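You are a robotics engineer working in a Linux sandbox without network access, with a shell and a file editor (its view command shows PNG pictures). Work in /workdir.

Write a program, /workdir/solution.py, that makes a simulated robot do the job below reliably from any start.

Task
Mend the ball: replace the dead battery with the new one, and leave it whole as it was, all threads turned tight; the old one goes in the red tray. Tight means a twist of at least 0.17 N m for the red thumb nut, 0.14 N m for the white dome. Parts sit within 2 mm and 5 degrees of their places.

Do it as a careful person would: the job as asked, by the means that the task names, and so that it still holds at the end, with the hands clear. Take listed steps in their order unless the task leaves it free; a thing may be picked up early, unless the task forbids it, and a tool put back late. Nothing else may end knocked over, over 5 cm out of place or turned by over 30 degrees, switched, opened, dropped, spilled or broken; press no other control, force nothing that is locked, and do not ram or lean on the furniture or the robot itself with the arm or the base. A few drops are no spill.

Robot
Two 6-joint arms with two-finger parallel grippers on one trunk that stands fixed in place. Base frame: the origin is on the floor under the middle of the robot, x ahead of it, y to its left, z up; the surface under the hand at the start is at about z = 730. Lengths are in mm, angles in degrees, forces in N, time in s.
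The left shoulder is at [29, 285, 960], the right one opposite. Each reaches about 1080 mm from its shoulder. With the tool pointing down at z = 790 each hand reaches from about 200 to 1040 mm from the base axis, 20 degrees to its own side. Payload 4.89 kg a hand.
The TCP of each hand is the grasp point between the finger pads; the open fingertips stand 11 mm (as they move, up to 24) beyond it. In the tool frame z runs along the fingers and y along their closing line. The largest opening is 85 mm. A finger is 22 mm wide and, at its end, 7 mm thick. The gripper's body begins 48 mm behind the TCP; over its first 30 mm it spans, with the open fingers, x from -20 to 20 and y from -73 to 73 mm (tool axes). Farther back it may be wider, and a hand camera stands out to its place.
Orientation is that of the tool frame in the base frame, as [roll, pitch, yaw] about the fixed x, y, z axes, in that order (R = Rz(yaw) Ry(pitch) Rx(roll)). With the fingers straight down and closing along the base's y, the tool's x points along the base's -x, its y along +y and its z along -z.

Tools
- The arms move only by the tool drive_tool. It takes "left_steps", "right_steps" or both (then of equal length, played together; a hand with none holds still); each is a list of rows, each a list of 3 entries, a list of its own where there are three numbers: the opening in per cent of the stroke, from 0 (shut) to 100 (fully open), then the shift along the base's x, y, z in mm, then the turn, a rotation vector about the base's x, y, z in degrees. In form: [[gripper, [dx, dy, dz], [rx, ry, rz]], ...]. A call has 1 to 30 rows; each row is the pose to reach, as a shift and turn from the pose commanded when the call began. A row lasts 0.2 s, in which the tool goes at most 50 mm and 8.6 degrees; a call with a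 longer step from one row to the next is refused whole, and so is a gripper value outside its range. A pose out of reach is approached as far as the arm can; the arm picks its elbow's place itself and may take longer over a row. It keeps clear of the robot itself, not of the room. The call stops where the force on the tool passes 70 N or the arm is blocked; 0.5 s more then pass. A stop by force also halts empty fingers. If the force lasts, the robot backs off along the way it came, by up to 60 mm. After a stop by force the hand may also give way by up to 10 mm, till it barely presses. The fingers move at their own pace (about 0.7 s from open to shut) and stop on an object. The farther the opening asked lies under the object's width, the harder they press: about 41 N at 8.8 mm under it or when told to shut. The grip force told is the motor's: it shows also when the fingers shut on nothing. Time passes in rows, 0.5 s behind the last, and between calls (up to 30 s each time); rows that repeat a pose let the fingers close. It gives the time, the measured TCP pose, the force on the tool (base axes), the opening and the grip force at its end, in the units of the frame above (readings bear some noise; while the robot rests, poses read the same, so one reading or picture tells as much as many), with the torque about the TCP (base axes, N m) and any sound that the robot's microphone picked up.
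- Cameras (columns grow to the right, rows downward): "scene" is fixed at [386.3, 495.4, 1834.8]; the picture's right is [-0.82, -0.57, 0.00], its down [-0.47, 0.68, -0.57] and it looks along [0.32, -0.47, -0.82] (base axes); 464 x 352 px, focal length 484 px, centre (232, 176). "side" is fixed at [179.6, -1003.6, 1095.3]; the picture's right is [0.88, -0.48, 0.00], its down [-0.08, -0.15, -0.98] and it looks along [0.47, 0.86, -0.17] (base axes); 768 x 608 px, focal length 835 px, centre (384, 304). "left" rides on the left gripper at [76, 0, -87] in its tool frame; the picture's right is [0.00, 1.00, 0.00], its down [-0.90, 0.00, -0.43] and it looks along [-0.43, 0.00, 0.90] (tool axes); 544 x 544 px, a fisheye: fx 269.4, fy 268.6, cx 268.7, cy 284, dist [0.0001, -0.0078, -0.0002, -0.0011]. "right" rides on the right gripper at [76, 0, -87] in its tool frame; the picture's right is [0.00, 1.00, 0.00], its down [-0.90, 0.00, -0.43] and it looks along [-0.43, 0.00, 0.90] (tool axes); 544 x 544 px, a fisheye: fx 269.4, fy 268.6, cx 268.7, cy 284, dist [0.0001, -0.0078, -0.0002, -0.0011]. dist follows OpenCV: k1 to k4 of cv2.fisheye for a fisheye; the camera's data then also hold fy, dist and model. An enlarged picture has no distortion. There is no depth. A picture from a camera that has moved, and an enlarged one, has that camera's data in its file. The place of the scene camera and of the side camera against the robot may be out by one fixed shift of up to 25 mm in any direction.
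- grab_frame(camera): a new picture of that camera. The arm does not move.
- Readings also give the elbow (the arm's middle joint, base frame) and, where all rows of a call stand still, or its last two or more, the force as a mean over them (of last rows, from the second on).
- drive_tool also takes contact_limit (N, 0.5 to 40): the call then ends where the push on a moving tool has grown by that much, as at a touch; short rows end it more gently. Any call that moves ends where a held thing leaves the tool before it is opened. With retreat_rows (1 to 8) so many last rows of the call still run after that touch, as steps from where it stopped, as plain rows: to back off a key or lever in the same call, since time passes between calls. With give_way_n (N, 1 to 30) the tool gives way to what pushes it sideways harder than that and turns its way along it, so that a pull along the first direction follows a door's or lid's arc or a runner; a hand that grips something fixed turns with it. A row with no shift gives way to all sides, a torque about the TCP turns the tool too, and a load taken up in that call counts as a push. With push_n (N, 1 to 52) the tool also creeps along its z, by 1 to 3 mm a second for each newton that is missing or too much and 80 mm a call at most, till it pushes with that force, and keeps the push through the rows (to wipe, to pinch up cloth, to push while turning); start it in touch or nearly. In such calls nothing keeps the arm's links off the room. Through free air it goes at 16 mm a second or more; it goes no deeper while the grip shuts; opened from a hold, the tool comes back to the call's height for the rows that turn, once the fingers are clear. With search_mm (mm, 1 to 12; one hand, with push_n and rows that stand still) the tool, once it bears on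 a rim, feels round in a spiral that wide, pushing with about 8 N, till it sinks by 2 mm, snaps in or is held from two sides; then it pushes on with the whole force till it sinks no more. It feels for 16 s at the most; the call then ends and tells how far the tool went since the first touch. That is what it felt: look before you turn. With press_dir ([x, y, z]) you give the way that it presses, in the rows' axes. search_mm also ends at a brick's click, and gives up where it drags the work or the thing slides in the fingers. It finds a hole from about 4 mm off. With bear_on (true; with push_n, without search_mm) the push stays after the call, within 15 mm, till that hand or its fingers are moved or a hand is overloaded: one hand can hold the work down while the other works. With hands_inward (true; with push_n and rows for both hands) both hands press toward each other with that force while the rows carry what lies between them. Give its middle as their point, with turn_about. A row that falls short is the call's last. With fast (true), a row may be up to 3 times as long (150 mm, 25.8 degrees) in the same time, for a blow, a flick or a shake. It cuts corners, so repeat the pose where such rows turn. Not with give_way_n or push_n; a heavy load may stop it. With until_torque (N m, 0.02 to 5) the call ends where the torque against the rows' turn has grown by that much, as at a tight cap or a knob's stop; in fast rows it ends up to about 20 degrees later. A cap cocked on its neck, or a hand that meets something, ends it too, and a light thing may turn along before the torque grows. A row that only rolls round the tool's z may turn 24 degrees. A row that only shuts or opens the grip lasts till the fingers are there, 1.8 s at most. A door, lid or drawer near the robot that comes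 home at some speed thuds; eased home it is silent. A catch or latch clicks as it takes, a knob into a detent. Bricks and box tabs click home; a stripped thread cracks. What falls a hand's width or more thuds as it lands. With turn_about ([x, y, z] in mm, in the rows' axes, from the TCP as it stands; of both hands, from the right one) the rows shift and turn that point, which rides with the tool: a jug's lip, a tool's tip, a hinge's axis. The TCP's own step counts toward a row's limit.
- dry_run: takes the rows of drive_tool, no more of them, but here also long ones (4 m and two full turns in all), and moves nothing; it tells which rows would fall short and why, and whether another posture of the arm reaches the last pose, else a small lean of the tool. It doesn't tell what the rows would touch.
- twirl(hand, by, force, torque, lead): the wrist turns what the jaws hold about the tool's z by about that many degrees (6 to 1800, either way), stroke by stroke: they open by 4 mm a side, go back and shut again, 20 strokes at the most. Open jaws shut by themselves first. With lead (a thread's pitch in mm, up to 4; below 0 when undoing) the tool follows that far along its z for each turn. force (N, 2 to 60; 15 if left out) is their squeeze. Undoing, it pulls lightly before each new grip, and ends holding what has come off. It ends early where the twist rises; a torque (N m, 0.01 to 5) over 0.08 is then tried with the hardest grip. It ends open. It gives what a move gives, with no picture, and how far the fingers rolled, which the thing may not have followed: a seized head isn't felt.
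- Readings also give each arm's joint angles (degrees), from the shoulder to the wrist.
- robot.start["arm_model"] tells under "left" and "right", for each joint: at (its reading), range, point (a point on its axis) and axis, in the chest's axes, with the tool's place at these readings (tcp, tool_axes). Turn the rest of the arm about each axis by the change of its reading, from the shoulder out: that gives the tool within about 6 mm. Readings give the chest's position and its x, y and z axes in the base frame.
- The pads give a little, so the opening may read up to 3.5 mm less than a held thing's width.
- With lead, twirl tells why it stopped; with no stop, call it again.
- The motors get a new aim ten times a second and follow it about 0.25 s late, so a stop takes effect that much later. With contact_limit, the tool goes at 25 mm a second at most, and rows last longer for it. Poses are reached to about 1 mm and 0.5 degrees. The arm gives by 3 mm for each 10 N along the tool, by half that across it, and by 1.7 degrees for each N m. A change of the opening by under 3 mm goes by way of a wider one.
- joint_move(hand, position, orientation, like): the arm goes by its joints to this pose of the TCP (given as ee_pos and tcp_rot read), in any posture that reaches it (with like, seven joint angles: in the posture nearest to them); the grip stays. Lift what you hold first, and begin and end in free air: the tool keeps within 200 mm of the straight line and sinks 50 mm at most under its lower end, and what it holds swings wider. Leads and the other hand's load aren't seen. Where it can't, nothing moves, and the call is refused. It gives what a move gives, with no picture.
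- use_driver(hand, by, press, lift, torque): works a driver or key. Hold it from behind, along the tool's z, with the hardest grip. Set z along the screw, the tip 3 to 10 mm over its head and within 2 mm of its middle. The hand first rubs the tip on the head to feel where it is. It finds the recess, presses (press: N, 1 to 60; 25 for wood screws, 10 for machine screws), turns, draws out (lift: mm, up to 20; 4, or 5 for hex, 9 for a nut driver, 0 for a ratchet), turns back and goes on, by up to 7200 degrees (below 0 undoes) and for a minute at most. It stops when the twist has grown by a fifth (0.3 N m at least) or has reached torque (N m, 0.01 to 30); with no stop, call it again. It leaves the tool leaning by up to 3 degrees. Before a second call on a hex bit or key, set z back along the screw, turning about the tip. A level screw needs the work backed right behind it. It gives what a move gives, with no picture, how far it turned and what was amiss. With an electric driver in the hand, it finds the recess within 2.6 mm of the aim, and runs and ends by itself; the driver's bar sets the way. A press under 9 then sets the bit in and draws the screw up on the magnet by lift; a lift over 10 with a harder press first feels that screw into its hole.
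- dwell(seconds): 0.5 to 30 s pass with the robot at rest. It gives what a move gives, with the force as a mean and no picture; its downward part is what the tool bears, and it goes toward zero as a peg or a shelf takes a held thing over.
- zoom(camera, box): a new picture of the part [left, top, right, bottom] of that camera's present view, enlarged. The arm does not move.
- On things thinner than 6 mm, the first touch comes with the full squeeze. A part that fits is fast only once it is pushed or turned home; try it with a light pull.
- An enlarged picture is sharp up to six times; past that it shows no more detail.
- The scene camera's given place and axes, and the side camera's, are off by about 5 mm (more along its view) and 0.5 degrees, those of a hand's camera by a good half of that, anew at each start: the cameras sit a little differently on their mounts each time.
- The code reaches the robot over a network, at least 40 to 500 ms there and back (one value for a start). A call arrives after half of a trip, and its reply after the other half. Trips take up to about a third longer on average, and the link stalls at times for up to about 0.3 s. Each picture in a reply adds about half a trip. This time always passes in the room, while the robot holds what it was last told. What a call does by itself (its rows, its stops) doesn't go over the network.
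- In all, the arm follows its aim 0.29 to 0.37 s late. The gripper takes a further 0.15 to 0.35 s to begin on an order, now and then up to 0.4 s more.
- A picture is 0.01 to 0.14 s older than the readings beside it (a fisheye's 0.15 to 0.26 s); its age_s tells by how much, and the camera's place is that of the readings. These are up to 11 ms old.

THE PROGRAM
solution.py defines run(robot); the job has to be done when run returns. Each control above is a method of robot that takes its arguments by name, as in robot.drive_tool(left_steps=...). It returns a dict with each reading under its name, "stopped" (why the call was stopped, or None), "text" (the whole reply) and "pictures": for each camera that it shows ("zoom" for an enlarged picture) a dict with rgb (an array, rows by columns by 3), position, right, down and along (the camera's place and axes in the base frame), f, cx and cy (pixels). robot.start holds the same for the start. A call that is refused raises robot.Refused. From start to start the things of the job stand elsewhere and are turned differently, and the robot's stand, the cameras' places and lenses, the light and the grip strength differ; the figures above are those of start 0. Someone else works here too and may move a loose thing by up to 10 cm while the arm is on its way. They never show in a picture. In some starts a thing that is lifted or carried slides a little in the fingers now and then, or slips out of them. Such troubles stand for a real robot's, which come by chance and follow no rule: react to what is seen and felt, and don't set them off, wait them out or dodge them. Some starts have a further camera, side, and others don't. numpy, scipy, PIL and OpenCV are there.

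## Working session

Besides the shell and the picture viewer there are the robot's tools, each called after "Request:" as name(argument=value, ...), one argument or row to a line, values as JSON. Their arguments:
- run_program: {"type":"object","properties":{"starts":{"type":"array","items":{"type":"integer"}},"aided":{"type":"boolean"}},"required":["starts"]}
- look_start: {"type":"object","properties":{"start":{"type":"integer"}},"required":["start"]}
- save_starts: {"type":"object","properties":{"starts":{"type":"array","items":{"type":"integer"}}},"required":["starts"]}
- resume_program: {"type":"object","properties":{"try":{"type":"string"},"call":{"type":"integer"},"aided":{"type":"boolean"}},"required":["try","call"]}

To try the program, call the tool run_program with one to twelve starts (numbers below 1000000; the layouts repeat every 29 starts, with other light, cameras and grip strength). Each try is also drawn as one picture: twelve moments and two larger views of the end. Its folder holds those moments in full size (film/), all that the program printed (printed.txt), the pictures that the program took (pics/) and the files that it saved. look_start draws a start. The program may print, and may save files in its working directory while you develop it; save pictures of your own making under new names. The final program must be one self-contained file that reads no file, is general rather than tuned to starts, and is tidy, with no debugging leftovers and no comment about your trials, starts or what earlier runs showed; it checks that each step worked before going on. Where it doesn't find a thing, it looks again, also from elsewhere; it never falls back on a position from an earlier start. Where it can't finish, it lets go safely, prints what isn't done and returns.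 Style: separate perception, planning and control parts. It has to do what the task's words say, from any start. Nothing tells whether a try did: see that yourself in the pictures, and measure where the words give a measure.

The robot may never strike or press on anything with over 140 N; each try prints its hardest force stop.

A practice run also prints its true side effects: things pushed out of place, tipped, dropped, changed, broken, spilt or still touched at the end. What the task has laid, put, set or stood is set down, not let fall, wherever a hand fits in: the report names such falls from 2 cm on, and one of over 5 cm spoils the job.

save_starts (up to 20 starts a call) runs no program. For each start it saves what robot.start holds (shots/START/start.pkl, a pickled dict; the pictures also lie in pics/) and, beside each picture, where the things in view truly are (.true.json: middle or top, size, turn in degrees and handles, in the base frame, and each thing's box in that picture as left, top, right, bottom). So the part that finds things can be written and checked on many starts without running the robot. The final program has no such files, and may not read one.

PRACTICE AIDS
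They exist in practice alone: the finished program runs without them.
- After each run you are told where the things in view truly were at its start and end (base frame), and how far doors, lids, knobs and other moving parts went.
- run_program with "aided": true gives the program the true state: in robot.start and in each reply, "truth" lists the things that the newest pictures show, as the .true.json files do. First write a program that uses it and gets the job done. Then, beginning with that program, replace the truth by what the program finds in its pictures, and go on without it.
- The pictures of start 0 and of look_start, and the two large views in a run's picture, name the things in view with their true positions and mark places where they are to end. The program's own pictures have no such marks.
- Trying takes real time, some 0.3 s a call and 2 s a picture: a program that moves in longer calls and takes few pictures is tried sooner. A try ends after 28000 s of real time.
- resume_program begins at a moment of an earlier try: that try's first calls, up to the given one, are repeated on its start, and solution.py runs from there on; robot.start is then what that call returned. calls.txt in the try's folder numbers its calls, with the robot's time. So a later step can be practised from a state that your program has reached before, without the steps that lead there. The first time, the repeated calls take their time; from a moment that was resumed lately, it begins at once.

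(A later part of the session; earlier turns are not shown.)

```bash
cd /workdir; cat src/e_control.py
```

```text
# ======================================================================================= control

ATTEMPTS = 16
FOUND, STILL_THERE = 0.55, 0.45         # the least quality of a match
TIGHTER = 0.08                          # N m over the twist asked for
LOOSENING = (0.45, 0.6, 0.8)            # N m: the most twist for undoing a thread, attempt by attempt
HEAVIEST = 2                            # N: more than any part weighs, less than the ball does
WIGGLES = ((0, 0, 0), (0, 0, 0), (0.9, 0, 0), (-0.9, 0, 0), (0, 0.9, 0), (0, -0.9, 0), (0, 0, 2), (0, 0, -2))

Step = namedtuple('Step', 'name thing is_done act')


class Mishap(Exception):
    """A step went wrong in a way that another attempt may mend."""


class GiveUp(Exception):
    """The job can't be finished."""


class Hidden(GiveUp):
    """A thing is in none of the pictures, or lies under another."""


class Hand:
    """Moves one hand, keeps track of what it holds and takes its camera's pictures."""

    def __init__(self, robot, side):
        self.robot, self.side, self.reading = robot, side, robot.start
        self.arm = Arm(robot.start, side)
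        self.stance, self.opening = self.arm.stance(self.tool), WIDE_OPEN      # as commanded
        self.load, self.grip, self.load_width = None, None, 0       # what it holds, and that thing's place in it
        self.lens, self.cast = robot.start['pictures'][side], np.zeros(2)
        axes = Rotation.from_matrix(np.transpose([self.lens[name] for name in ('right', 'down', 'along')]))
        self.mount = np.linalg.inv(self.tool) @ pose(self.lens['position'], axes.as_matrix())

    def read(self, name):
        return self.reading[f'{self.side}_{name}']

    @property
    def tool(self):
        return pose(self.read('ee_pos'), turn('xyz', self.read('tcp_rot')))

    @property
    def width(self):
        return self.read('gripper_width')

    @property
    def load_place(self):
        return self.tool @ self.grip

    def picture(self, data):
        return Picture(data, self.tool, self.mount, self.width, self.cast)

    def look(self):
        return self.picture(self.robot.grab_frame(camera=self.side)['pictures'][self.side])

    def zoom(self, place, radius):
        view = View(self.lens, self.tool, self.mount, self.width)
        half = np.clip(view.scale(middle(place)) * radius, 45, 250)
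        centre = np.clip(view.project(middle(place)), half, view.size - half)
        box = [int(edge) for edge in np.r_[centre - half, centre + half]]
        return self.picture(self.robot.zoom(camera=self.side, box=box)['pictures']['zoom'])

    def follow(self, stances, step, **guard):
        """Drives through stances; True if the touch that it was to feel for ended the move."""
        rows = self.arm.rows([self.stance, *stances], step)
        rows += rows[-1:] * 2
        while rows:
            leg = list(itertools.takewhile(lambda row: np.abs(row - self.stance)[3:].sum() < 150, rows[:30]))
            if self.drive(leg, guard):
                return True
            rows = self.arm.rows([self.stance, *rows[len(leg):]], step)
        self.stance = 0.8 * self.stance + 0.2 * self.arm.stance(self.tool)
        return False

    def drive(self, leg, guard):
        start, back = self.stance, tool_at(self.stance)[:3, :3].T
        steps = [[min(100, 100 * self.opening / WIDE_OPEN), (row - start)[:3].tolist(),
                  Rotation.from_matrix(tool_at(row)[:3, :3] @ back).as_rotvec(degrees=True).tolist()] for row in leg]
        self.reading = self.robot.drive_tool(**{f'{self.side}_steps': steps}, **guard)
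        stop, self.stance = self.reading['stopped'], leg[-1]
        touched = bool(stop) and 'as much as was asked' in stop
        if touched:
            way = self.stance - start
            self.stance = start + way * ((middle(self.tool) - start[:3]) @ way[:3]) / max(way[:3] @ way[:3], 1e-6)
        elif stop or np.abs(self.arm.stance(self.tool) - self.stance).max() > 4:        # the arm didn't get there
            self.stance = self.arm.stance(self.tool)
        if self.load and (self.width < self.load_width - 6 or 'left the tool' in (stop or '')):
            lost, self.load = self.load, None
            raise Mishap(f'the {lost.name} slipped out')
        if stop and not touched:
            raise Mishap(stop)
        return touched

    def move(self, tool, step=10, **guard):
        return self.follow([self.arm.stance(tool)], step, **guard)

    def shift(self, way, step=10, **guard):
        return self.follow([self.stance + np.r_[way, 0, 0, 0]], step, **guard)

    def open_to(self, opening):
        self.opening = min(opening, WIDE_OPEN)
        self.follow([self.stance], 10)

    def weigh(self):
        self.reading = self.robot.dwell(seconds=1)
        return -self.read('ft_force')[2]

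    def hold(self, thing, grip):
        self.load, self.grip, self.load_width = thing, grip, self.width

    def twirl(self, **options):
        """Turns what is between the fingers till the robot tells of a stop; gives that, or '' if none comes."""
        for _ in range(5):
            self.reading = self.robot.twirl(hand=self.side, **options)
            self.stance = self.arm.stance(self.tool)
            self.opening = 0 if self.read('grip_force') > 5 else self.width
            if self.reading['stopped']:
                break
        return self.reading['stopped'] or ''


class Worker:
    """Finds, takes and puts down things, with either hand."""

    def __init__(self, robot):
        self.hands = [Hand(robot, side) for side in ('left', 'right')]
        self.scene = None

    # ----- getting about

    def hand_for(self, *places):
        """The hand that works on the ball if it reaches all the places, else the one that reaches them best."""
        def slack(hand):
            return min(hand.arm.slack(middle(place) + 50 * UP) for place in places)

        return self.hands[0] if slack(self.hands[0]) > 0 else max(self.hands, key=slack)

    def travel(self, hand, stance, opening=None):
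        """Takes a hand to a stance, over all that is in the way, once the other hand is out of it."""
        for other in self.hands:
            if other is not hand and gap(other.stance, other.arm.rest) > 10 and stance is not hand.arm.rest:
                self.travel(other, other.arm.rest, WIDE_OPEN)
        body = hand_body(max(hand.width, opening or 0))
        if hand.load:
            body, heights = np.r_[body, apply(hand.grip, hand.load.bulk)], self.scene.obstacles(without=hand.load)
            hand.follow(self.scene.route(hand.stance, stance, body, 12, np.maximum(heights, 25), 12), 12)
            return
        route = self.scene.route(hand.stance, stance, body, 15, self.scene.headroom(), 30)
        if opening is not None and opening != hand.opening:
            hand.follow(route[:1], 20)
            hand.opening = opening
        hand.follow(route, 30)

    # ----- looking

    def find_ball(self):
        for x, y in ((620, 170), (540, 250), (700, 200)):
            pictures = []
            for hand in self.hands:
                hand.follow([np.array([x, y * hand.arm.sense, TABLE_Z + 350, 0, -30, 0])], 35)
                hand.cast = hand.cast + colour_cast(hand.look())
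                pictures.append(hand.look())
            dome = spot_dome(pictures, TABLE_Z + DOME.seat[2])
            if dome is not None:
                break
        else:
            raise GiveUp('the ball is nowhere to be seen')
        self.scene = Scene(raised(dome, -DOME.seat[2]))
        self.scene.places[DOME] = dome
        for hand, picture in zip(self.hands, pictures):
            self.scene.note(picture)
            hand.follow([hand.arm.rest], 35)
        self.hands.sort(key=lambda hand: -hand.arm.slack(middle(dome)))
        return pictures

    def calibrate(self):
        """Finds how each camera sits on its hand, and just where the ball stands, from the dome's knob."""
        for hand in self.hands:
            knob, pictures = raised(self.scene.seat(DOME), 30), []
            for swing, back, height in ((115, 0, 50), (60, -40, 60), (0, 0, 110), (-60, 50, 50), (-115, 0, 50)):
                heading = hand.arm.bearing(middle(knob)) + swing
                self.travel(hand, self.scene.over(hand.arm, middle(knob), heading, back, height), WIDE_OPEN)
                pictures.append(hand.zoom(knob, 40))
                if abs(swing) > 90:
                    self.glance(hand)
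            first = hand is self.hands[0]
            if first:
                self.feel_knob(hand, self.fit_knob(pictures, (10, 10, 3)).place)
            match = self.fit_knob(pictures, (5, 5, 0.1) if first else (0.3, 0.3, 0.1))
            hand.mount = hand.mount @ nudged(np.eye(4), match.mount_change)
            if first:
                self.scene.ball = raised(match.place, -DOME.seat[2])
                self.scene.places[DOME] = match.place

    def fit_knob(self, pictures, spread):
        match = fit(KNOB, pictures, self.scene.seat(DOME), np.r_[spread, 0.01, 0.01, 0.01],
                    reaches=(12, 10, 7, 4, 2, 1.5), calibrate=True)
        if match.quality < STILL_THERE:
            raise GiveUp("the dome's knob can't be made out")
        return match

    def feel_knob(self, hand, dome):
        """Takes the ball's height from a light touch of the shut fingers on the knob."""
        top = DOME.solid[:, 2].max() + fingertip(0)
        self.travel(hand, np.r_[middle(dome) + UP * (top + 10), 0, 0, hand.stance[5]], 0)
        if not hand.shift(-25 * UP, 0.8, contact_limit=2.5):
            raise GiveUp("the dome's knob isn't where it was seen")
        self.scene.ball = pose(np.r_[dome[:2, 3], hand.tool[2, 3] - top - DOME.seat[2]])

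    def glance(self, hand):
        if hand.load:
            self.scene.places[hand.load] = hand.load_place
        picture = hand.look()
        self.scene.note(picture)
        return picture

    def inspect(self, thing, rough, rank):
        """The thing's place, measured from two sides, or None if it isn't near the rough one."""
        hand, pictures = self.hand_for(rough), []
        for stance in self.scene.views(hand.arm, thing, rough, rank):
            self.travel(hand, stance, WIDE_OPEN)
            pictures.append(hand.zoom(rough, 1.1 * thing.radius + 18))
        match = measure(thing, pictures, rough, self.scene.ball)
        return match.place if match.quality > FOUND else None

    def lookouts(self):
        """Wide pictures of the table, from ever more places."""
        yield self.glance(max(self.hands, key=lambda hand: gap(hand.stance, hand.arm.rest)))
        for ahead, left, swing in ((0, 0, 0), (-60, 150, 0), (-60, -150, 0), (0, 120, -90), (0, -120, 90),
                                   (-120, 0, 150), (20, 250, 0), (20, -250, 0)):
            target = middle(self.scene.ball) + (ahead, left, 0)
            hand = self.hand_for(pose(target))
            self.travel(hand, self.scene.over(hand.arm, target, swing, 0, 240), WIDE_OPEN)
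            yield self.glance(hand)

    def locate(self, thing):
        """The thing's place: looks where it was last, then all over the table."""
        def candidates():
            if thing in self.scene.places:
                yield self.scene.places[thing]
            for picture in self.lookouts():
                yield from list(filter(self.scene.is_near, sightings(thing, picture, self.scene.ball)))[:2]

        for rank, rough in enumerate(candidates()):
            self.scene.places[thing] = rough
            place = self.inspect(thing, rough, rank)
            if place is not None:
                self.scene.places[thing] = place
                return place
            del self.scene.places[thing]
        raise Hidden(f'the {thing.name} is nowhere to be seen')

    def confirm(self, hand, thing, place):
        """Whether one close picture shows a thing where it is believed to be."""
        match = fit(visible(thing, place, self.scene.ball), [hand.zoom(place, thing.radius + 18)], place, RESTING)
        return match.quality > STILL_THERE and gap(middle(match.place), middle(place)) < 5

    def gauge(self, hand):
        """Measures how the load sits between the fingers."""
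        thing, place = hand.load, hand.load_place
        picture, spread = hand.zoom(place, thing.radius + 15), IN_HAND * (1, 1, 1, 1, thing.lean_shows, 1)
        match = fit(thing, [picture], place, spread, hand.tool[:3, :3])
        if match.quality < STILL_THERE:
            raise Mishap(f'the {thing.name} has shifted in the fingers')
        hand.grip = np.linalg.inv(hand.tool) @ match.place

    # ----- taking and putting down

    def plan_grasp(self, hand, thing, place, goal=None):
        if self.scene.is_under_deck(thing, place):
            raise Hidden(f'the {thing.name} lies under the deck')
        grasp = self.scene.best_grasp(hand.arm, thing, place, goal)
        if hand.arm.tool_slack(grasp.tool) < 0 or tilt_of(grasp.tool) < 110:
            raise GiveUp(f'the {thing.name} lies so that no hand can take it')
        return grasp

    def enclose(self, hand, thing, place, grasp):
        """Brings the open fingers round a thing; on a plain grasp, sees on the way that it is still there."""
        def check():
            if not grasp.oddness and not self.confirm(hand, thing, place):
                self.back_out(hand, thing, grasp, f"the {thing.name} isn't where it was")

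        self.travel(hand, hand.arm.stance(self.scene.approach(thing, grasp)), grasp.width + thing.grip_slack)
        check()
        if hand.move(grasp.tool, 3, contact_limit=6):
            self.back_out(hand, thing, grasp, f'the fingers met something on their way round the {thing.name}')
        check()

    def back_out(self, hand, thing, grasp, reason):
        """Leaves a grasp that has failed, and shuns it from now on."""
        self.scene.failed_grasps.append(grasp.tool)
        hand.open_to(grasp.width + thing.grip_slack)
        hand.move(self.scene.approach(thing, grasp), 4)
        raise Mishap(reason)

    def lift(self, hand, thing, place, grasp):
        """Grips an enclosed thing and draws it off its place; puts it back if it is caught or brings the ball along."""
        hand.open_to(0)
        if abs(hand.width - grasp.width + 1) > 3.5:
            self.back_out(hand, thing, grasp, f'the fingers missed the {thing.name}')
        hand.hold(thing, np.linalg.inv(grasp.tool) @ place)
        start, way = hand.stance, UP if self.scene.is_in_ball(place) else -grasp.tool[:3, 2]
        for share in (0.4, 0.6):
            if hand.shift(share * thing.entry * way, 3, contact_limit=12) or hand.weigh() > HEAVIEST:
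                hand.follow([start], 1.5)
                self.let_go(hand)
                self.back_out(hand, thing, grasp, f'the {thing.name} is caught')

    def pick(self, hand, thing, place, grasp):
        self.enclose(hand, thing, place, grasp)
        self.lift(hand, thing, place, grasp)

    def carry(self, hand, goals, height):
        """Holds the load so high over whichever of the goals suits the hand best, and gives that goal."""
        heights, to_tool = self.scene.obstacles(without=hand.load) + 2, np.linalg.inv(hand.grip)
        body = hand_body(hand.load_width + hand.load.grip_slack)
        goal = min(goals, key=lambda goal: hand.arm.strain(goal @ to_tool)
                   + self.scene.touching(goal @ to_tool, body, heights))
        self.travel(hand, hand.arm.stance(raised(goal, height) @ to_tool))
        return goal

    def lower(self, hand, goal, height):
        """Lowers the load from so high over its goal till it touches; gives how far over the goal that is."""
        self.gauge(hand)
        to_tool = np.linalg.inv(hand.grip)
        hand.move(raised(goal, height) @ to_tool, 4)
        hand.move(raised(goal, -8) @ to_tool, 1.2, contact_limit=4)
        return hand.load_place[2, 3] - goal[2, 3]

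    def let_go(self, hand):
        thing, hand.load = hand.load, None
        self.scene.places[thing] = hand.load_place
        hand.open_to(hand.load_width + thing.grip_slack)

    def put_down(self, hand, places):
        if not places:
            raise GiveUp(f'there is no room for the {hand.load.name}')
        self.lower(hand, self.carry(hand, places, 15), 12)
        self.let_go(hand)

    def park(self, hand, arms):
        """Sets the load down on a free part of the table that the arms reach."""
        self.glance(hand)
        self.put_down(hand, self.scene.parking(hand.load, hand.load_place, arms))

    def recover(self):
        """After a mishap: puts down whatever is still held, by feel alone."""
        for hand in self.hands:
            if hand.load:
                try:
                    self.glance(hand)
                    places = self.scene.parking(hand.load, hand.load_place, [hand.arm])
                    if places:
                        self.carry(hand, places, 35)
                    hand.shift((self.scene.table_z - hand.stance[2]) * UP, 1.5, contact_limit=4)
                    self.let_go(hand)
                except Mishap as mishap:
                    print(f'While putting down: {mishap}.')

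    def set_upright(self, thing, place):
        """Rolls a fallen thing a quarter turn toward upright, or first moves it to where there is room for that."""
        hand, heights = max(self.hands, key=lambda hand: hand.arm.slack(middle(place))), self.scene.obstacles(thing)
        roll = min(quarter_rolls(thing, place), key=lambda roll: self.scene.roll_effort(hand.arm, roll, heights))
        if not self.scene.lies_level(thing, place) or self.scene.roll_effort(hand.arm, roll, heights) > 5:
            self.pick(hand, thing, place, self.plan_grasp(hand, thing, place))
            self.glance(hand)
            self.put_down(hand, self.scene.rolling_places(thing, hand.load_place, hand.arm))
            return
        self.pick(hand, thing, place, Grasp(roll.before, roll.width))
        hand.follow([hand.arm.stance(raised(tool, 24)) for tool in (roll.before, roll.after)], 8)
        hand.move(raised(roll.after, 8), 4)
        hand.move(raised(roll.after, -4), 0.8, contact_limit=3)
        self.let_go(hand)


class Job(Worker):
    """The steps of the job, each tried till it is seen to be done."""

    def __init__(self, robot):
        super().__init__(robot)
        self.tightened, self.loosened = set(), Counter()
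        self.removals = {thing: Step(f'take off the {thing.name}', thing, self.is_off, self.take_off)
                         for thing in (DOME, NUT, DECK)}
        self.fittings = {thing: Step(f'fit the {thing.name}', thing, self.is_fitted, self.put_in)
                         for thing in (NEW_BATTERY, DECK, NUT, DOME)}
        discard = Step('put the dead battery in the tray', DEAD_BATTERY, self.is_in_tray, self.put_in_tray)
        self.to_do = [*self.removals.values(), discard, *self.fittings.values(),
                      discard._replace(name='see that the dead battery lies in the tray')]

    def mend(self):
        self.survey()
        self.take_step()
        self.look_inside()
        while self.to_do:
            try:
                self.take_step()
            except Hidden:
                if self.to_do[0].thing is not NUT or not self.scene.has_deck_on:
                    raise
                print('The nut may lie under the deck, so that comes off.')
                refit = [] if self.fittings[DECK] in self.to_do else [self.fittings[DECK]]
                self.to_do[:0] = [self.removals[DECK], self.removals[NUT], *refit]

    def survey(self):
        pictures = self.find_ball()
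        for thing, picture in itertools.product((TRAY, NEW_BATTERY), pictures):
            for rough in filter(self.scene.is_near, sightings(thing, picture, self.scene.ball)):
                self.scene.places.setdefault(thing, rough)
        self.calibrate()
        for thing in (TRAY, NEW_BATTERY):
            self.locate(thing)

    def look_inside(self):
        """Finds how the open ball is turned, and so where its parts are."""
        self.scene.places[DECK] = self.scene.seat(DECK)
        self.scene.turn_ball_to(self.locate(DECK))
        self.scene.places.update({thing: self.scene.seat(thing) for thing in (NUT, DEAD_BATTERY)})

    def take_step(self):
        _, thing, is_done, act = self.to_do[0]
        for attempts_left in range(ATTEMPTS, -1, -1):
            try:
                place = self.locate(thing)
                if is_done(thing, place):
                    del self.to_do[0]
                    return
                if attempts_left:
                    act(thing, place)
            except Mishap as mishap:
                print(f'Trying again: {mishap}.')
                self.recover()
        raise GiveUp(f'all attempts with the {thing.name} failed')

    # ----- what is seen to be done

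    def is_off(self, thing, place):
        return self.scene.lies_free(thing, place)

    def is_on_thread(self, thing, place):
        height = place[2, 3] - self.scene.seat(thing)[2, 3]
        return bool(thing.pitch) and self.scene.off_axis(place) < 3 and tilt_of(place) < 8 \
            and -2 < height < thing.travel + 2.5

    def is_seated(self, thing, place):
        error = np.linalg.inv(self.scene.seat(thing)) @ place
        return (np.abs(middle(error)) < (2, 2, 1.6)).all() and tilt_of(error) < 4 \
            and (thing.is_round or abs(yaw_of(error)) < 4)

    def is_fitted(self, thing, place):
        return self.is_seated(thing, place) and (not thing.pitch or thing in self.tightened)

    def is_in_tray(self, thing, place):
        if self.scene.is_in_ball(place):
            return False
        points = apply(np.linalg.inv(self.locate(TRAY)) @ place, thing.solid)
        inside = (np.abs(points) < TRAY.solid.max(axis=0))[:, :2].all()
        return inside and self.scene.lies_level(thing, place, TRAY_FLOOR)

    # ----- the steps

    def take_off(self, thing, place):
        if thing is DECK and self.is_seated(thing, place):
            self.scene.turn_ball_to(place)
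        hand = self.hand_for(place)
        grasp = self.plan_grasp(hand, thing, place)
        self.enclose(hand, thing, place, grasp)
        if self.is_on_thread(thing, place):
            torque = LOOSENING[min(self.loosened[thing], len(LOOSENING) - 1)]
            self.loosened[thing] += 1
            hand.twirl(by=-1440, force=30, lead=-thing.pitch, torque=torque)
        self.lift(hand, thing, place, grasp)
        self.park(hand, [hand.arm])

    def fetch(self, thing, place, goal):
        """Gives the hand that holds a thing squarely and reaches its goal; or moves the thing on, and gives None."""
        hand = self.hand_for(place, goal)
        direct = min(hand.arm.slack(middle(end) + 50 * UP) for end in (place, goal)) > 0
        hand = hand if direct else self.hand_for(place)
        grasp = self.plan_grasp(hand, thing, place, goal if direct else None)
        self.pick(hand, thing, place, grasp)
        if direct and not grasp.oddness:
            return hand
        self.park(hand, [hand.arm] if direct else [other.arm for other in self.hands])
        return None

    def put_in_tray(self, thing, place):
        tray = self.scene.places[TRAY]
        lying = turn('z', yaw_of(tray) - yaw_of(place)) @ levelled(thing, place)[:3, :3]
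        goal = resting_on(thing, pose(middle(tray), lying), self.scene.table_z + TRAY_FLOOR)
        hand = self.fetch(thing, place, goal)
        if hand:
            goal = self.carry(hand, spun(goal, (0, 180)), 40)
            if not self.confirm(hand, TRAY, tray):
                raise Mishap("the tray isn't where it was")
            self.lower(hand, goal, 12)
            self.let_go(hand)

    def put_in(self, thing, place):
        if thing in self.tightened:         # tight but not home: the thread is crossed
            self.tightened.remove(thing)
            self.take_off(thing, place)
        elif self.is_on_thread(thing, place):
            self.tighten(thing, place)
        elif tilt_of(place) > 45 and not thing.handle:
            self.set_upright(thing, place)
        else:
            self.insert(thing, place)

    def insert(self, thing, place):
        seat = raised(self.scene.seat(thing), thing.travel)
        hand = self.fetch(thing, place, seat)
        if hand:
            seat = self.carry(hand, spun(seat, ALL_ROUND if thing.is_round else (0,)), thing.entry + 6)
            for x, y, yaw in WIGGLES:
                if self.lower(hand, seat @ pose((x, y, 0), turn('z', yaw)), thing.entry) < 2:
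                    self.let_go(hand)
                    return
                hand.move(raised(seat, thing.entry) @ np.linalg.inv(hand.grip), 3)
            raise Mishap(f"the {thing.name} doesn't go in")

    def tighten(self, thing, place):
        hand = self.hand_for(place)
        place = pose(np.r_[self.scene.ball[:2, 3], place[2, 3]])
        grasp = self.plan_grasp(hand, thing, place)
        self.enclose(hand, thing, place, grasp)
        stop = hand.twirl(by=1440, force=20, lead=thing.pitch, torque=thing.tight + TIGHTER)
        hand.open_to(grasp.width + thing.grip_slack)
        self.scene.places[thing] = self.scene.seat(thing)
        if 'torque asked for' not in stop:
            raise Mishap(f"the {thing.name} didn't come tight")
        self.tightened.add(thing)

    def finish(self):
        """Lets go of what is held and takes the hands clear."""
        if self.scene:
            self.recover()
            for hand in sorted(self.hands, key=lambda hand: -gap(hand.stance, hand.arm.rest)):
                self.travel(hand, hand.arm.rest, WIDE_OPEN)


def run(robot):
    job = Job(robot)
    for part in (job.mend, job.finish):
        try:
            part()
        except Exception as trouble:        # whatever ends the work, the hands still let go and move clear
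            print(f'Stopped: {trouble}.')
    undone = dict.fromkeys(step.name for step in job.to_do)
    print(f"Not done: {', '.join(undone)}." if undone else 'The ball is mended.')
```

```bash
cd /workdir; cat src/b_things.py; cat dev/build.sh; cat dev/x_probe7.py
```

```text
# ==================================================================================== the things
# A look gives each pixel of a picture a number that is high on the thing and low around it.

TABLE_Z = 730
TABLE_TINT = (-0.18, 0.14)


def greenness(picture):
    return np.minimum(-picture.red - 1.1 * picture.blue, -1.5 * picture.red)


def redness(picture):
    return picture.red - 1.8 * np.abs(picture.blue - np.clip(picture.blue, 0, 0.25))


def green(picture):
    return ramp(greenness(picture), 0.1, 0.55)


def not_green(picture):
    return 1 - ramp(greenness(picture), 0.3, 0.9)


def red(picture):
    return ramp(redness(picture), 0.05, 0.5)


def deep_red(picture):
    return 1.5 * ramp(redness(picture), 0.3, 1.1)


def bore(picture):
    return 0.5 * dark(picture) - deep_red(picture)


def purple(picture):
    return ramp(np.minimum(picture.red + 0.9 * picture.blue, 1.5 * picture.blue), 0.1, 0.55)


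def not_purple(picture):
    return 1 - purple(picture)


def blue(picture):
    return ramp(np.minimum(-picture.red, picture.blue), 0.2, 0.44)


def not_blue(picture):
    return 1 - blue(picture)


def gold(picture):
    return 2 * (picture.red - picture.blue)


def paper(picture):
    return 2 * picture.red


def dark(picture):
    return -2 * np.log(picture.light + 40)


def white(picture):
    warmth = np.clip(picture.red - picture.blue, -0.4, 0.2)
    return 2.5 * warmth + 0.6 * np.log(picture.light) - 3 * np.maximum(picture.red - 0.2, 0)


def table_top(picture):
    off_red, off_blue = picture.red - TABLE_TINT[0], picture.blue - TABLE_TINT[1]
    tinted = (np.abs(off_blue - off_red - 0.03) < 0.13) & (np.abs(off_blue + off_red) < 0.12) & (picture.light > 45)
    return tinted | (picture.glare & (picture.blue - picture.red > 0.07))


Outline = namedtuple('Outline', 'corners look face', defaults=[0])     # a convex shape; face 1: on top, -1: below
Mark = namedtuple('Mark', 'points plain_points normal look')            # a patch on a face, and one beside it


@dataclass(frozen=True, eq=False)
class Thing:
    """A thing's make-up, in its own frame: the origin in its middle, z up."""
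    name: str
    solid: np.ndarray               # points all through it
    outlines: tuple                 # the first is that of its coloured bulk
    is_round: bool = False
    attitudes: tuple = (LEVEL,)     # the ways it can lie that have different outlines
    twins: tuple = (LEVEL,)         # turns that keep its outlines, told apart by its marks
    marks: tuple = ()
    seat: tuple = (0, 0, 0)         # its middle in the ball's frame, whose origin is on the table
    entry: float = 0                # how far over its seat it is clear of what guides it
    sunk: float = 0                 # how much of its height its seat hides
    handle: float = 0               # the width of the round boss to take it by, if it has one
    grip_depth: float = 0           # how far the fingertips go below its top
    grip_slack: float = 0           # how much wider the fingers open for it
    lean_shows: float = 1           # how well one picture shows its lean, from 0 to 1
    pitch: float = 0                # of its thread
    travel: float = 0               # of its thread
    tight: float = 0                # the twist asked for, N m

    @property
    def radius(self):
        return np.linalg.norm(self.solid[:, :2], axis=1).max()

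    @property
    def bulk(self):
        """Points all through the box round the thing."""
        return lattice(*np.linspace(self.solid.min(axis=0), self.solid.max(axis=0), 7).T)


def battery(name, colour, not_colour, sticker, **rest):
    outlines = (Outline(rounded_box((63, 15.9, 28.1), 3.5), colour),
                Outline(rounded_plate(sticker, 0.1, 14), not_colour, 1),
                Outline(rounded_plate((40.4, 7.2), 0.1, -14), not_colour, -1))
    attitudes = tuple(turn('xy', angles) for angles in itertools.product((0, 45, 90, 135), (0, 25, -25, 55, -55)))
    return Thing(name, block((-31.5, -8, -14), (31.5, 8, 14)), outlines, attitudes=attitudes,
                 seat=(0, -28, 75), entry=16, sunk=7.5, grip_depth=10.5, grip_slack=7, **rest)


KNOB_OUTLINE = Outline(np.r_[ring(15.6, 37), ring(15.6, 21.4)], dark)
SHELL = np.concatenate([ring(60 * np.cos(angle), 60 * np.sin(angle) - 36.3, 72)
                        for angle in np.radians(np.arange(0, 76, 5))])
DECK_CUT = np.array([np.inf, 38.2, np.inf])
DECK_PLATE = np.clip(ring(44.1, -6.6, 24), -DECK_CUT, DECK_CUT)
DECK_SOLID = np.r_[np.clip(cylinder(44.1, -8, -6.6), -DECK_CUT, DECK_CUT), cylinder(9, -8, 8),
                   block((-19, 14, -6), (19, 35, -1)), block((-12, -34, -6), (12, -14, -1))]
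TRAY_BLOCK = block((-60, -42.5, -14), (60, 42.5, 14))
BIG_BOARD = Mark(lattice((-18, -17, 17, 18), range(20, 31, 2), (-5,)),
                 lattice((-18, -17, 17, 18), range(-30, -19, 2), (-6.6,)), UP, not_blue)
CONTACT_PADS = Mark(lattice((-18, -16, -14, 14, 16, 18), (-2, 0, 2), (-14,)),
                    lattice(range(-8, 9, 2), (-2, 0, 2), (-14,)), -UP, gold)
SIDE_LABEL = Mark(lattice(range(10, 25, 2), (-8,), range(-2, 9, 2)),
                  lattice(range(-10, 5, 2), (-8,), range(-2, 9, 2)), (0, -1, 0), paper)

KNOB = Thing('knob', KNOB_OUTLINE.corners, (KNOB_OUTLINE,), is_round=True)
DOME = Thing('white dome', np.r_[ring(60.5, -37), SHELL, cylinder(16, 22, 37)], (KNOB_OUTLINE, Outline(SHELL, white)),
             is_round=True, attitudes=(LEVEL, *(turn('xz', (lean, way)) for lean, step in ((20, 60), (40, 36), (60, 30))
                                                for way in range(0, 360, step))),
             seat=(0, 0, 106), entry=14, handle=32, grip_depth=13.5, grip_slack=18, pitch=3, travel=3, tight=0.14)
NUT = Thing('red thumb nut', np.r_[cylinder(12.5, -2, 6), ring(6.5, -6)],
            (Outline(np.r_[ring(12.25, 6.1), ring(12.25, -2)], red),
             Outline(ring(12.2, 6.1), deep_red, 1), Outline(ring(3.35, 6.1), bore, 1),
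             Outline(ring(12.2, -2), deep_red, -1), Outline(ring(3.35, -6), bore, -1)),
            is_round=True, attitudes=tuple(turn('x', angle) for angle in range(0, 360, 30)), seat=(0, 0, 112),
            entry=14, grip_depth=9.5, grip_slack=10, lean_shows=0.1, pitch=1, travel=6, tight=0.17)
DECK = Thing('deck', DECK_SOLID,
             (Outline(DECK_PLATE, blue), *(Outline(ring(2.2, -6.6) + (x, 0, 0), not_blue) for x in (-35, 35))),
             attitudes=(LEVEL, *(turn(axis, angle) for axis in 'xy' for angle in (20, -20, 45, -45))),
             twins=(LEVEL, turn('z', 180)), marks=(BIG_BOARD,),
             seat=(0, 0, 98), entry=29, handle=18, grip_depth=11.5, grip_slack=16)
DEAD_BATTERY = battery('dead battery', purple, not_purple, (39.6, 9.6))
NEW_BATTERY = battery('new battery', green, not_green, (40.4, 7.2), marks=(CONTACT_PADS, SIDE_LABEL),
                      twins=(LEVEL, turn('z', 180), turn('x', 180), turn('y', 180)))
TRAY = Thing('red tray', TRAY_BLOCK[(np.abs(TRAY_BLOCK[:, :2]) > (54, 37)).any(axis=1) | (TRAY_BLOCK[:, 2] < -9)],
             (Outline(np.r_[rounded_plate((120, 85), 10, 13.5), rounded_plate((112, 77), 8, -13)], red),))

OPEN_BALL = np.r_[block((-70, -70, 6), (70, 70, 6)), ring(65, 40, 72),                     # plate and stand
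                  cylinder(54, 61, 61), ring(54.5, 69, 72), ring(60.5, 69, 72),            # floor and rim
                  block((-36, -38, 69), (36, -18, 69)), cylinder(17, 68, 88) + (0, 28.5, 0),      # cradle and motor
                  cylinder(4.5, 61, 90), cylinder(3, 90, 114),                             # stud
                  cylinder(4.5, 61, 96) + (35, 0, 0), cylinder(4.5, 61, 96) - (35, 0, 0)]  # posts
BALL_STEPS = ((100, 8), (63, 74), (47, 102), (15, 118))     # radii and heights that hold it, with deck and nut
BOWL_RADIUS, BOWL_FLOOR = 60, 61
TRAY_FLOOR = 4


def fingertip(opening):
    """How far the fingertips stand beyond the grasp point."""
    return np.interp(opening, (17, 34, 60, 85), (24.2, 23.0, 18.9, 10.9))


def finger_span(opening, back):
    """How far the outside of a finger is from the tool's axis, so far behind the fingertip."""
    flare = np.interp(back, (0, 8, 33, 48, 70, 100), (8, 13, 13.5, 32, 45, 60))
    return np.minimum(opening / 2 + flare, 74)
#!/bin/sh
# build.sh [dev [extra files]]: solution.py from src/*.py, with the logging harness if dev
cd /workdir; cat src/*.py > solution.py
if [ "$1" = dev ]; then shift; cat dev/harness.py "$@" >> solution.py; fi
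python -m py_compile solution.py && wc -l solution.py

def _rel(hand, place):
    hand.zoom(place, 40); a, b = _D.truth['red thumb nut'], _D.truth['electronics deck']
    return 'past seat %.0f' % -wrap(a['yaw'] - b['yaw'])
def _m(hand, wait, n=4):
    hand.reading = hand.robot.dwell(seconds=wait); m = [hand.read('moment')[2]]
    for _ in range(n - 1): hand.reading = hand.robot.dwell(seconds=0.5); m.append(hand.read('moment')[2])
    return round(float(np.mean(m)), 3)
def _go(hand, by, rows=1):
    st = hand.stance.copy(); hand.drive([st - np.r_[0, 0, 0, 0, 0, by * (k + 1) / rows] for k in range(rows)], {}); return hand.read('moment')[2]
def experiment(job):
    hand = job.hands[0]; place = job.scene.seat(NUT)
    for torque in (0.25, 0.4):
        hand.twirl(by=360, force=20, lead=1, torque=torque); log('X twirl', torque, _rel(hand, place))
        hand.open_to(0); log('X closed', _m(hand, 0.5), _rel(hand, place))
        for k in range(20):
            m = _go(hand, 1.5)
            if m > 0.2: break
        log('X loaded', k, m, _rel(hand, place))
        log('X hold', [_m(hand, w) for w in (0.5, 3, 6, 15, 30, 30, 30, 30)], _rel(hand, place))
        for by, calls in ((0.1, 10), (0.4, 6), (1.6, 3)):
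            log('X crawl %.3f deg/s' % (by / 7), [_go(hand, by, 30) for _ in range(calls)], _rel(hand, place))
        hand.open_to(34); _m(hand, 30); _m(hand, 30); log('X left alone', _rel(hand, place))
```

```bash
cd /workdir; ls -d */ ; ls -d tries/03[6-9]* 2>/dev/null | head -30; cat dev/x_probe6.py; for d in $(ls -d */038_* | head -6); do echo $d; grep ' X \|^X ' $d/log.txt | cut -c1-420; done
```

```text
__pycache__/
dev/
pics/
runs/
shots/
src/
start0/

def _rel(hand, place):
    hand.zoom(place, 40); a, b = _D.truth['red thumb nut'], _D.truth['electronics deck']
    return 'past seat %.0f' % -wrap(a['yaw'] - b['yaw'])
def _ms(hand, n):
    m = []
    for _ in range(n): hand.reading = hand.robot.dwell(seconds=0.5); m.append(hand.read('moment')[2])
    return m
def _mend(job):
    job.survey(); job.take_step(); job.look_inside()
    place = job.scene.seat(NUT); hand = job.hand_for(place)
    job.enclose(hand, NUT, place, job.plan_grasp(hand, NUT, place))
    log('X start', _rel(hand, place))
    for torque in (0.4, 0.4):
        r = hand.reading = hand.robot.twirl(hand=hand.side, by=360, force=20, lead=1, torque=torque)
        log('X TW', torque, r['stopped'], r.get('fingers rolled'), r.get('strokes'), _rel(hand, place), hand.width)
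    hand.stance = hand.arm.stance(hand.tool); hand.opening = hand.width
    log('X swing', hand.arm.swing(hand.tool), 'height', hand.stance[2] - place[2, 3], 'off', hand.stance[:2] - place[:2, 3])
    st = hand.stance.copy(); st[5] = hand.arm.bearing(st[:3]) + 60; hand.follow([st], 5)
    log('X zero', round(np.mean(_ms(hand, 8)), 3))
    hand.open_to(0); log('X grip', hand.read('grip_force'), hand.width)
    firsts, early, late = [], [], []
    for k in range(20):
        hand.follow([hand.stance - (0, 0, 0, 0, 0, 4)], 5); firsts.append(hand.read('moment')[2]); m = _ms(hand, 6)
        early.append(round(float(np.mean(m[:3])), 2)); late.append(round(float(np.mean(m[3:])), 2))
    log('X first', firsts); log('X early', early); log('X late ', late)
    hand.open_to(34); log('X end', _rel(hand, place))
Job.mend = _mend
runs/038_start120
[91 248s] X start past seat -0
[93 263s] X TW 0.4 the twist at the wrist rose to the torque asked for 19.0 2 past seat 38 36.0
[95 276s] X TW 0.4 the twist at the wrist rose to the torque asked for 1.0 2 past seat 43 36.0
[95 276s] X swing -44.84003202894394 height 20.305126351137687 off [ 0.6 -0.1]
[104 290s] X zero 0.002
[105 292s] X grip 42.9 24.8
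[245 466s] X first [0.27, 0.31, 0.21, 0.2, 0.11, 0.04, 0.05, 0.2, 0.4, 0.36, 0.33, 0.27, 0.23, 0.17, 0.12, -0.03, 0.0, 0.22, 0.42, 0.36]
[245 466s] X early [0.19, 0.18, 0.16, 0.1, 0.03, -0.01, 0.02, 0.19, 0.17, 0.24, 0.21, 0.19, 0.15, 0.09, -0.0, -0.02, -0.01, 0.17, 0.22, 0.22]
[245 466s] X late  [0.15, 0.14, 0.16, 0.01, -0.02, -0.03, 0.01, 0.16, 0.19, 0.16, 0.18, 0.16, 0.16, 0.0, -0.02, -0.02, -0.01, 0.15, 0.15, 0.18]
[247 468s] X end past seat 51
runs/038_start121
[86 245s] X start past seat -0
[88 263s] X TW 0.4 the twist at the wrist rose to the torque asked for 61.0 2 past seat 37 36.8
[90 277s] X TW 0.4 the twist at the wrist rose to the torque asked for 1.0 2 past seat 42 36.3
[90 277s] X swing -13.037194501034351 height 21.203697071308625 off [-0.7  0. ]
[99 292s] X zero 0.004
[100 294s] X grip 37.7 24.6
[240 489s] X first [0.38, 0.3, 0.31, 0.22, 0.23, 0.23, 0.09, -0.04, 0.17, 0.35, 0.47, 0.31, 0.22, 0.24, 0.27, 0.12, 0.05, -0.02, 0.14, 0.36]
[240 489s] X early [0.2, 0.19, 0.18, 0.16, 0.14, 0.05, 0.01, -0.04, 0.09, 0.17, 0.22, 0.18, 0.18, 0.18, 0.13, 0.04, 0.05, -0.01, 0.1, 0.2]
[240 489s] X late  [0.14, 0.16, 0.13, 0.14, 0.11, 0.01, 0.02, -0.03, 0.07, 0.13, 0.16, 0.15, 0.15, 0.16, 0.11, 0.0, 0.02, -0.02, 0.1, 0.16]
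[242 492s] X end past seat 49
runs/038_start122
[85 222s] X start past seat -1
[87 240s] X TW 0.4 the twist at the wrist rose to the torque asked for 61.0 2 past seat 35 37.1
[89 253s] X TW 0.4 the twist at the wrist rose to the torque asked for 5.0 2 past seat 43 36.0
[89 253s] X swing -10.6423480969205 height 21.298756221099666 off [-0.1  0.2]
[98 266s] X zero 0.009
[99 268s] X grip 42.9 24.0
[239 441s] X first [0.33, 0.32, 0.26, 0.26, 0.22, 0.1, 0.02, -0.01, 0.13, 0.4, 0.25, 0.34, 0.3, 0.28, 0.18, 0.15, 0.04, -0.02, 0.26, 0.42]
[239 441s] X early [0.2, 0.21, 0.17, 0.15, 0.1, 0.07, -0.02, 0.0, 0.15, 0.2, 0.18, 0.21, 0.19, 0.18, 0.13, 0.07, 0.0, -0.01, 0.2, 0.23]
[239 441s] X late  [0.17, 0.15, 0.16, 0.12, 0.08, 0.07, -0.04, -0.02, 0.12, 0.15, 0.14, 0.18, 0.18, 0.13, 0.13, 0.01, -0.01, -0.04, 0.16, 0.23]
[241 443s] X end past seat 51
runs/038_start123
[86 220s] X start past seat -0
[88 235s] X TW 0.4 the twist at the wrist rose to the torque asked for 17.0 2 past seat 39 35.8
[90 248s] X TW 0.4 the twist at the wrist rose to the torque asked for 0.0 2 past seat 43 35.8
[90 248s] X swing -46.65819134057904 height 19.601981289279593 off [-0.2  0.1]
[99 262s] X zero -0.0
[100 264s] X grip 43.6 24.6
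[240 432s] X first [0.42, 0.34, 0.28, 0.21, 0.16, 0.08, 0.03, 0.06, 0.27, 0.29, 0.36, 0.39, 0.31, 0.26, 0.17, 0.07, -0.01, 0.06, 0.31, 0.45]
[240 432s] X early [0.21, 0.19, 0.17, 0.17, 0.06, 0.03, -0.02, -0.0, 0.16, 0.18, 0.22, 0.18, 0.21, 0.14, 0.11, 0.03, -0.02, 0.03, 0.19, 0.24]
[240 432s] X late  [0.14, 0.16, 0.13, 0.13, 0.04, -0.0, -0.02, 0.01, 0.11, 0.17, 0.16, 0.17, 0.16, 0.08, 0.01, 0.02, 0.0, 0.03, 0.15, 0.14]
[242 434s] X end past seat 51
runs/038_start124
[85 218s] X start past seat -1
[87 233s] X TW 0.4 the twist at the wrist rose to the torque asked for 19.0 2 past seat 38 36.0
[89 246s] X TW 0.4 the twist at the wrist rose to the torque asked for 1.0 2 past seat 41 36.4
[89 246s] X swing -49.41052475421043 height 20.499909747523816 off [ 0.3 -0.6]
[98 260s] X zero -0.009
[99 262s] X grip 39.5 24.6
[239 430s] X first [0.39, 0.34, 0.32, 0.15, 0.18, 0.13, 0.05, -0.01, 0.17, 0.28, 0.4, 0.35, 0.3, 0.21, 0.23, 0.15, 0.07, 0.0, 0.23, 0.31]
[239 430s] X early [0.18, 0.18, 0.18, 0.16, 0.14, 0.08, 0.02, 0.01, 0.16, 0.16, 0.24, 0.21, 0.21, 0.14, 0.14, 0.03, -0.02, -0.01, 0.15, 0.19]
[239 430s] X late  [0.13, 0.14, 0.16, 0.15, 0.14, 0.11, 0.01, -0.02, 0.12, 0.16, 0.16, 0.19, 0.16, 0.14, 0.01, 0.03, -0.02, -0.01, 0.11, 0.16]
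[241 432s] X end past seat 49
runs/038_start125
[84 236s] X start past seat -0
[86 254s] X TW 0.4 the twist at the wrist rose to the torque asked for 62.0 2 past seat 37 36.9
[88 267s] X TW 0.4 the twist at the wrist rose to the torque asked for 1.0 2 past seat 43 35.9
[88 267s] X swing -11.058931280604412 height 17.99520386717063 off [-0.   0.2]
[97 282s] X zero 0.0
[98 284s] X grip 44.0 24.3
[238 473s] X first [0.31, 0.29, 0.28, 0.25, 0.2, 0.06, 0.0, 0.07, 0.25, 0.39, 0.41, 0.35, 0.28, 0.21, 0.18, 0.05, -0.03, 0.12, 0.26, 0.4]
[238 473s] X early [0.19, 0.18, 0.18, 0.19, 0.08, 0.05, 0.0, -0.01, 0.15, 0.26, 0.23, 0.21, 0.18, 0.13, 0.08, 0.04, 0.0, 0.01, 0.18, 0.24]
[238 473s] X late  [0.16, 0.15, 0.11, 0.08, 0.03, 0.03, -0.02, -0.02, 0.16, 0.18, 0.16, 0.15, 0.16, 0.15, 0.07, 0.02, -0.03, 0.01, 0.17, 0.17]
[240 476s] X end past seat 51
```

```bash
cd /workdir; for d in $(ls -d runs/03[4-79]_* ); do echo $d; grep ' X \|^X ' $d/log.txt | cut -c1-330 | head -40; done
```

```text
runs/034_start118
runs/035_start118
runs/036_start103
runs/037_start118
runs/039_start118
[94 294s] X twirl 0.25 past seat 28
[100 302s] X closed -0.022 past seat 28
[104 307s] X loaded 2 0.31 past seat 27
[137 494s] X hold [0.122, 0.107, 0.1, 0.088, 0.075, 0.07, 0.08, 0.055] past seat 28
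[148 566s] X crawl 0.014 deg/s [0.05, 0.18, 0.14, 0.14, 0.07, 0.16, 0.12, 0.09, 0.09, 0.1] past seat 29
[155 610s] X crawl 0.057 deg/s [0.11, 0.14, 0.11, 0.1, 0.09, 0.14] past seat 31
[159 631s] X crawl 0.229 deg/s [0.3, 0.25, 0.3] past seat 35
[169 705s] X left alone past seat 36
[171 719s] X twirl 0.4 past seat 42
[177 727s] X closed 0.025 past seat 43
[179 729s] X loaded 0 0.34 past seat 42
[212 916s] X hold [0.183, 0.153, 0.14, 0.12, 0.107, 0.153, 0.122, 0.115] past seat 43
[223 988s] X crawl 0.014 deg/s [0.11, 0.13, 0.09, 0.15, 0.16, 0.11, 0.16, 0.16, 0.09, 0.16] past seat 44
[230 1030s] X crawl 0.057 deg/s [0.22, 0.15, 0.19, 0.21, 0.2, 0.19] past seat 46
[234 1052s] X crawl 0.229 deg/s [0.27, 0.21, 0.41] past seat 50
[244 1126s] X left alone past seat 51
```

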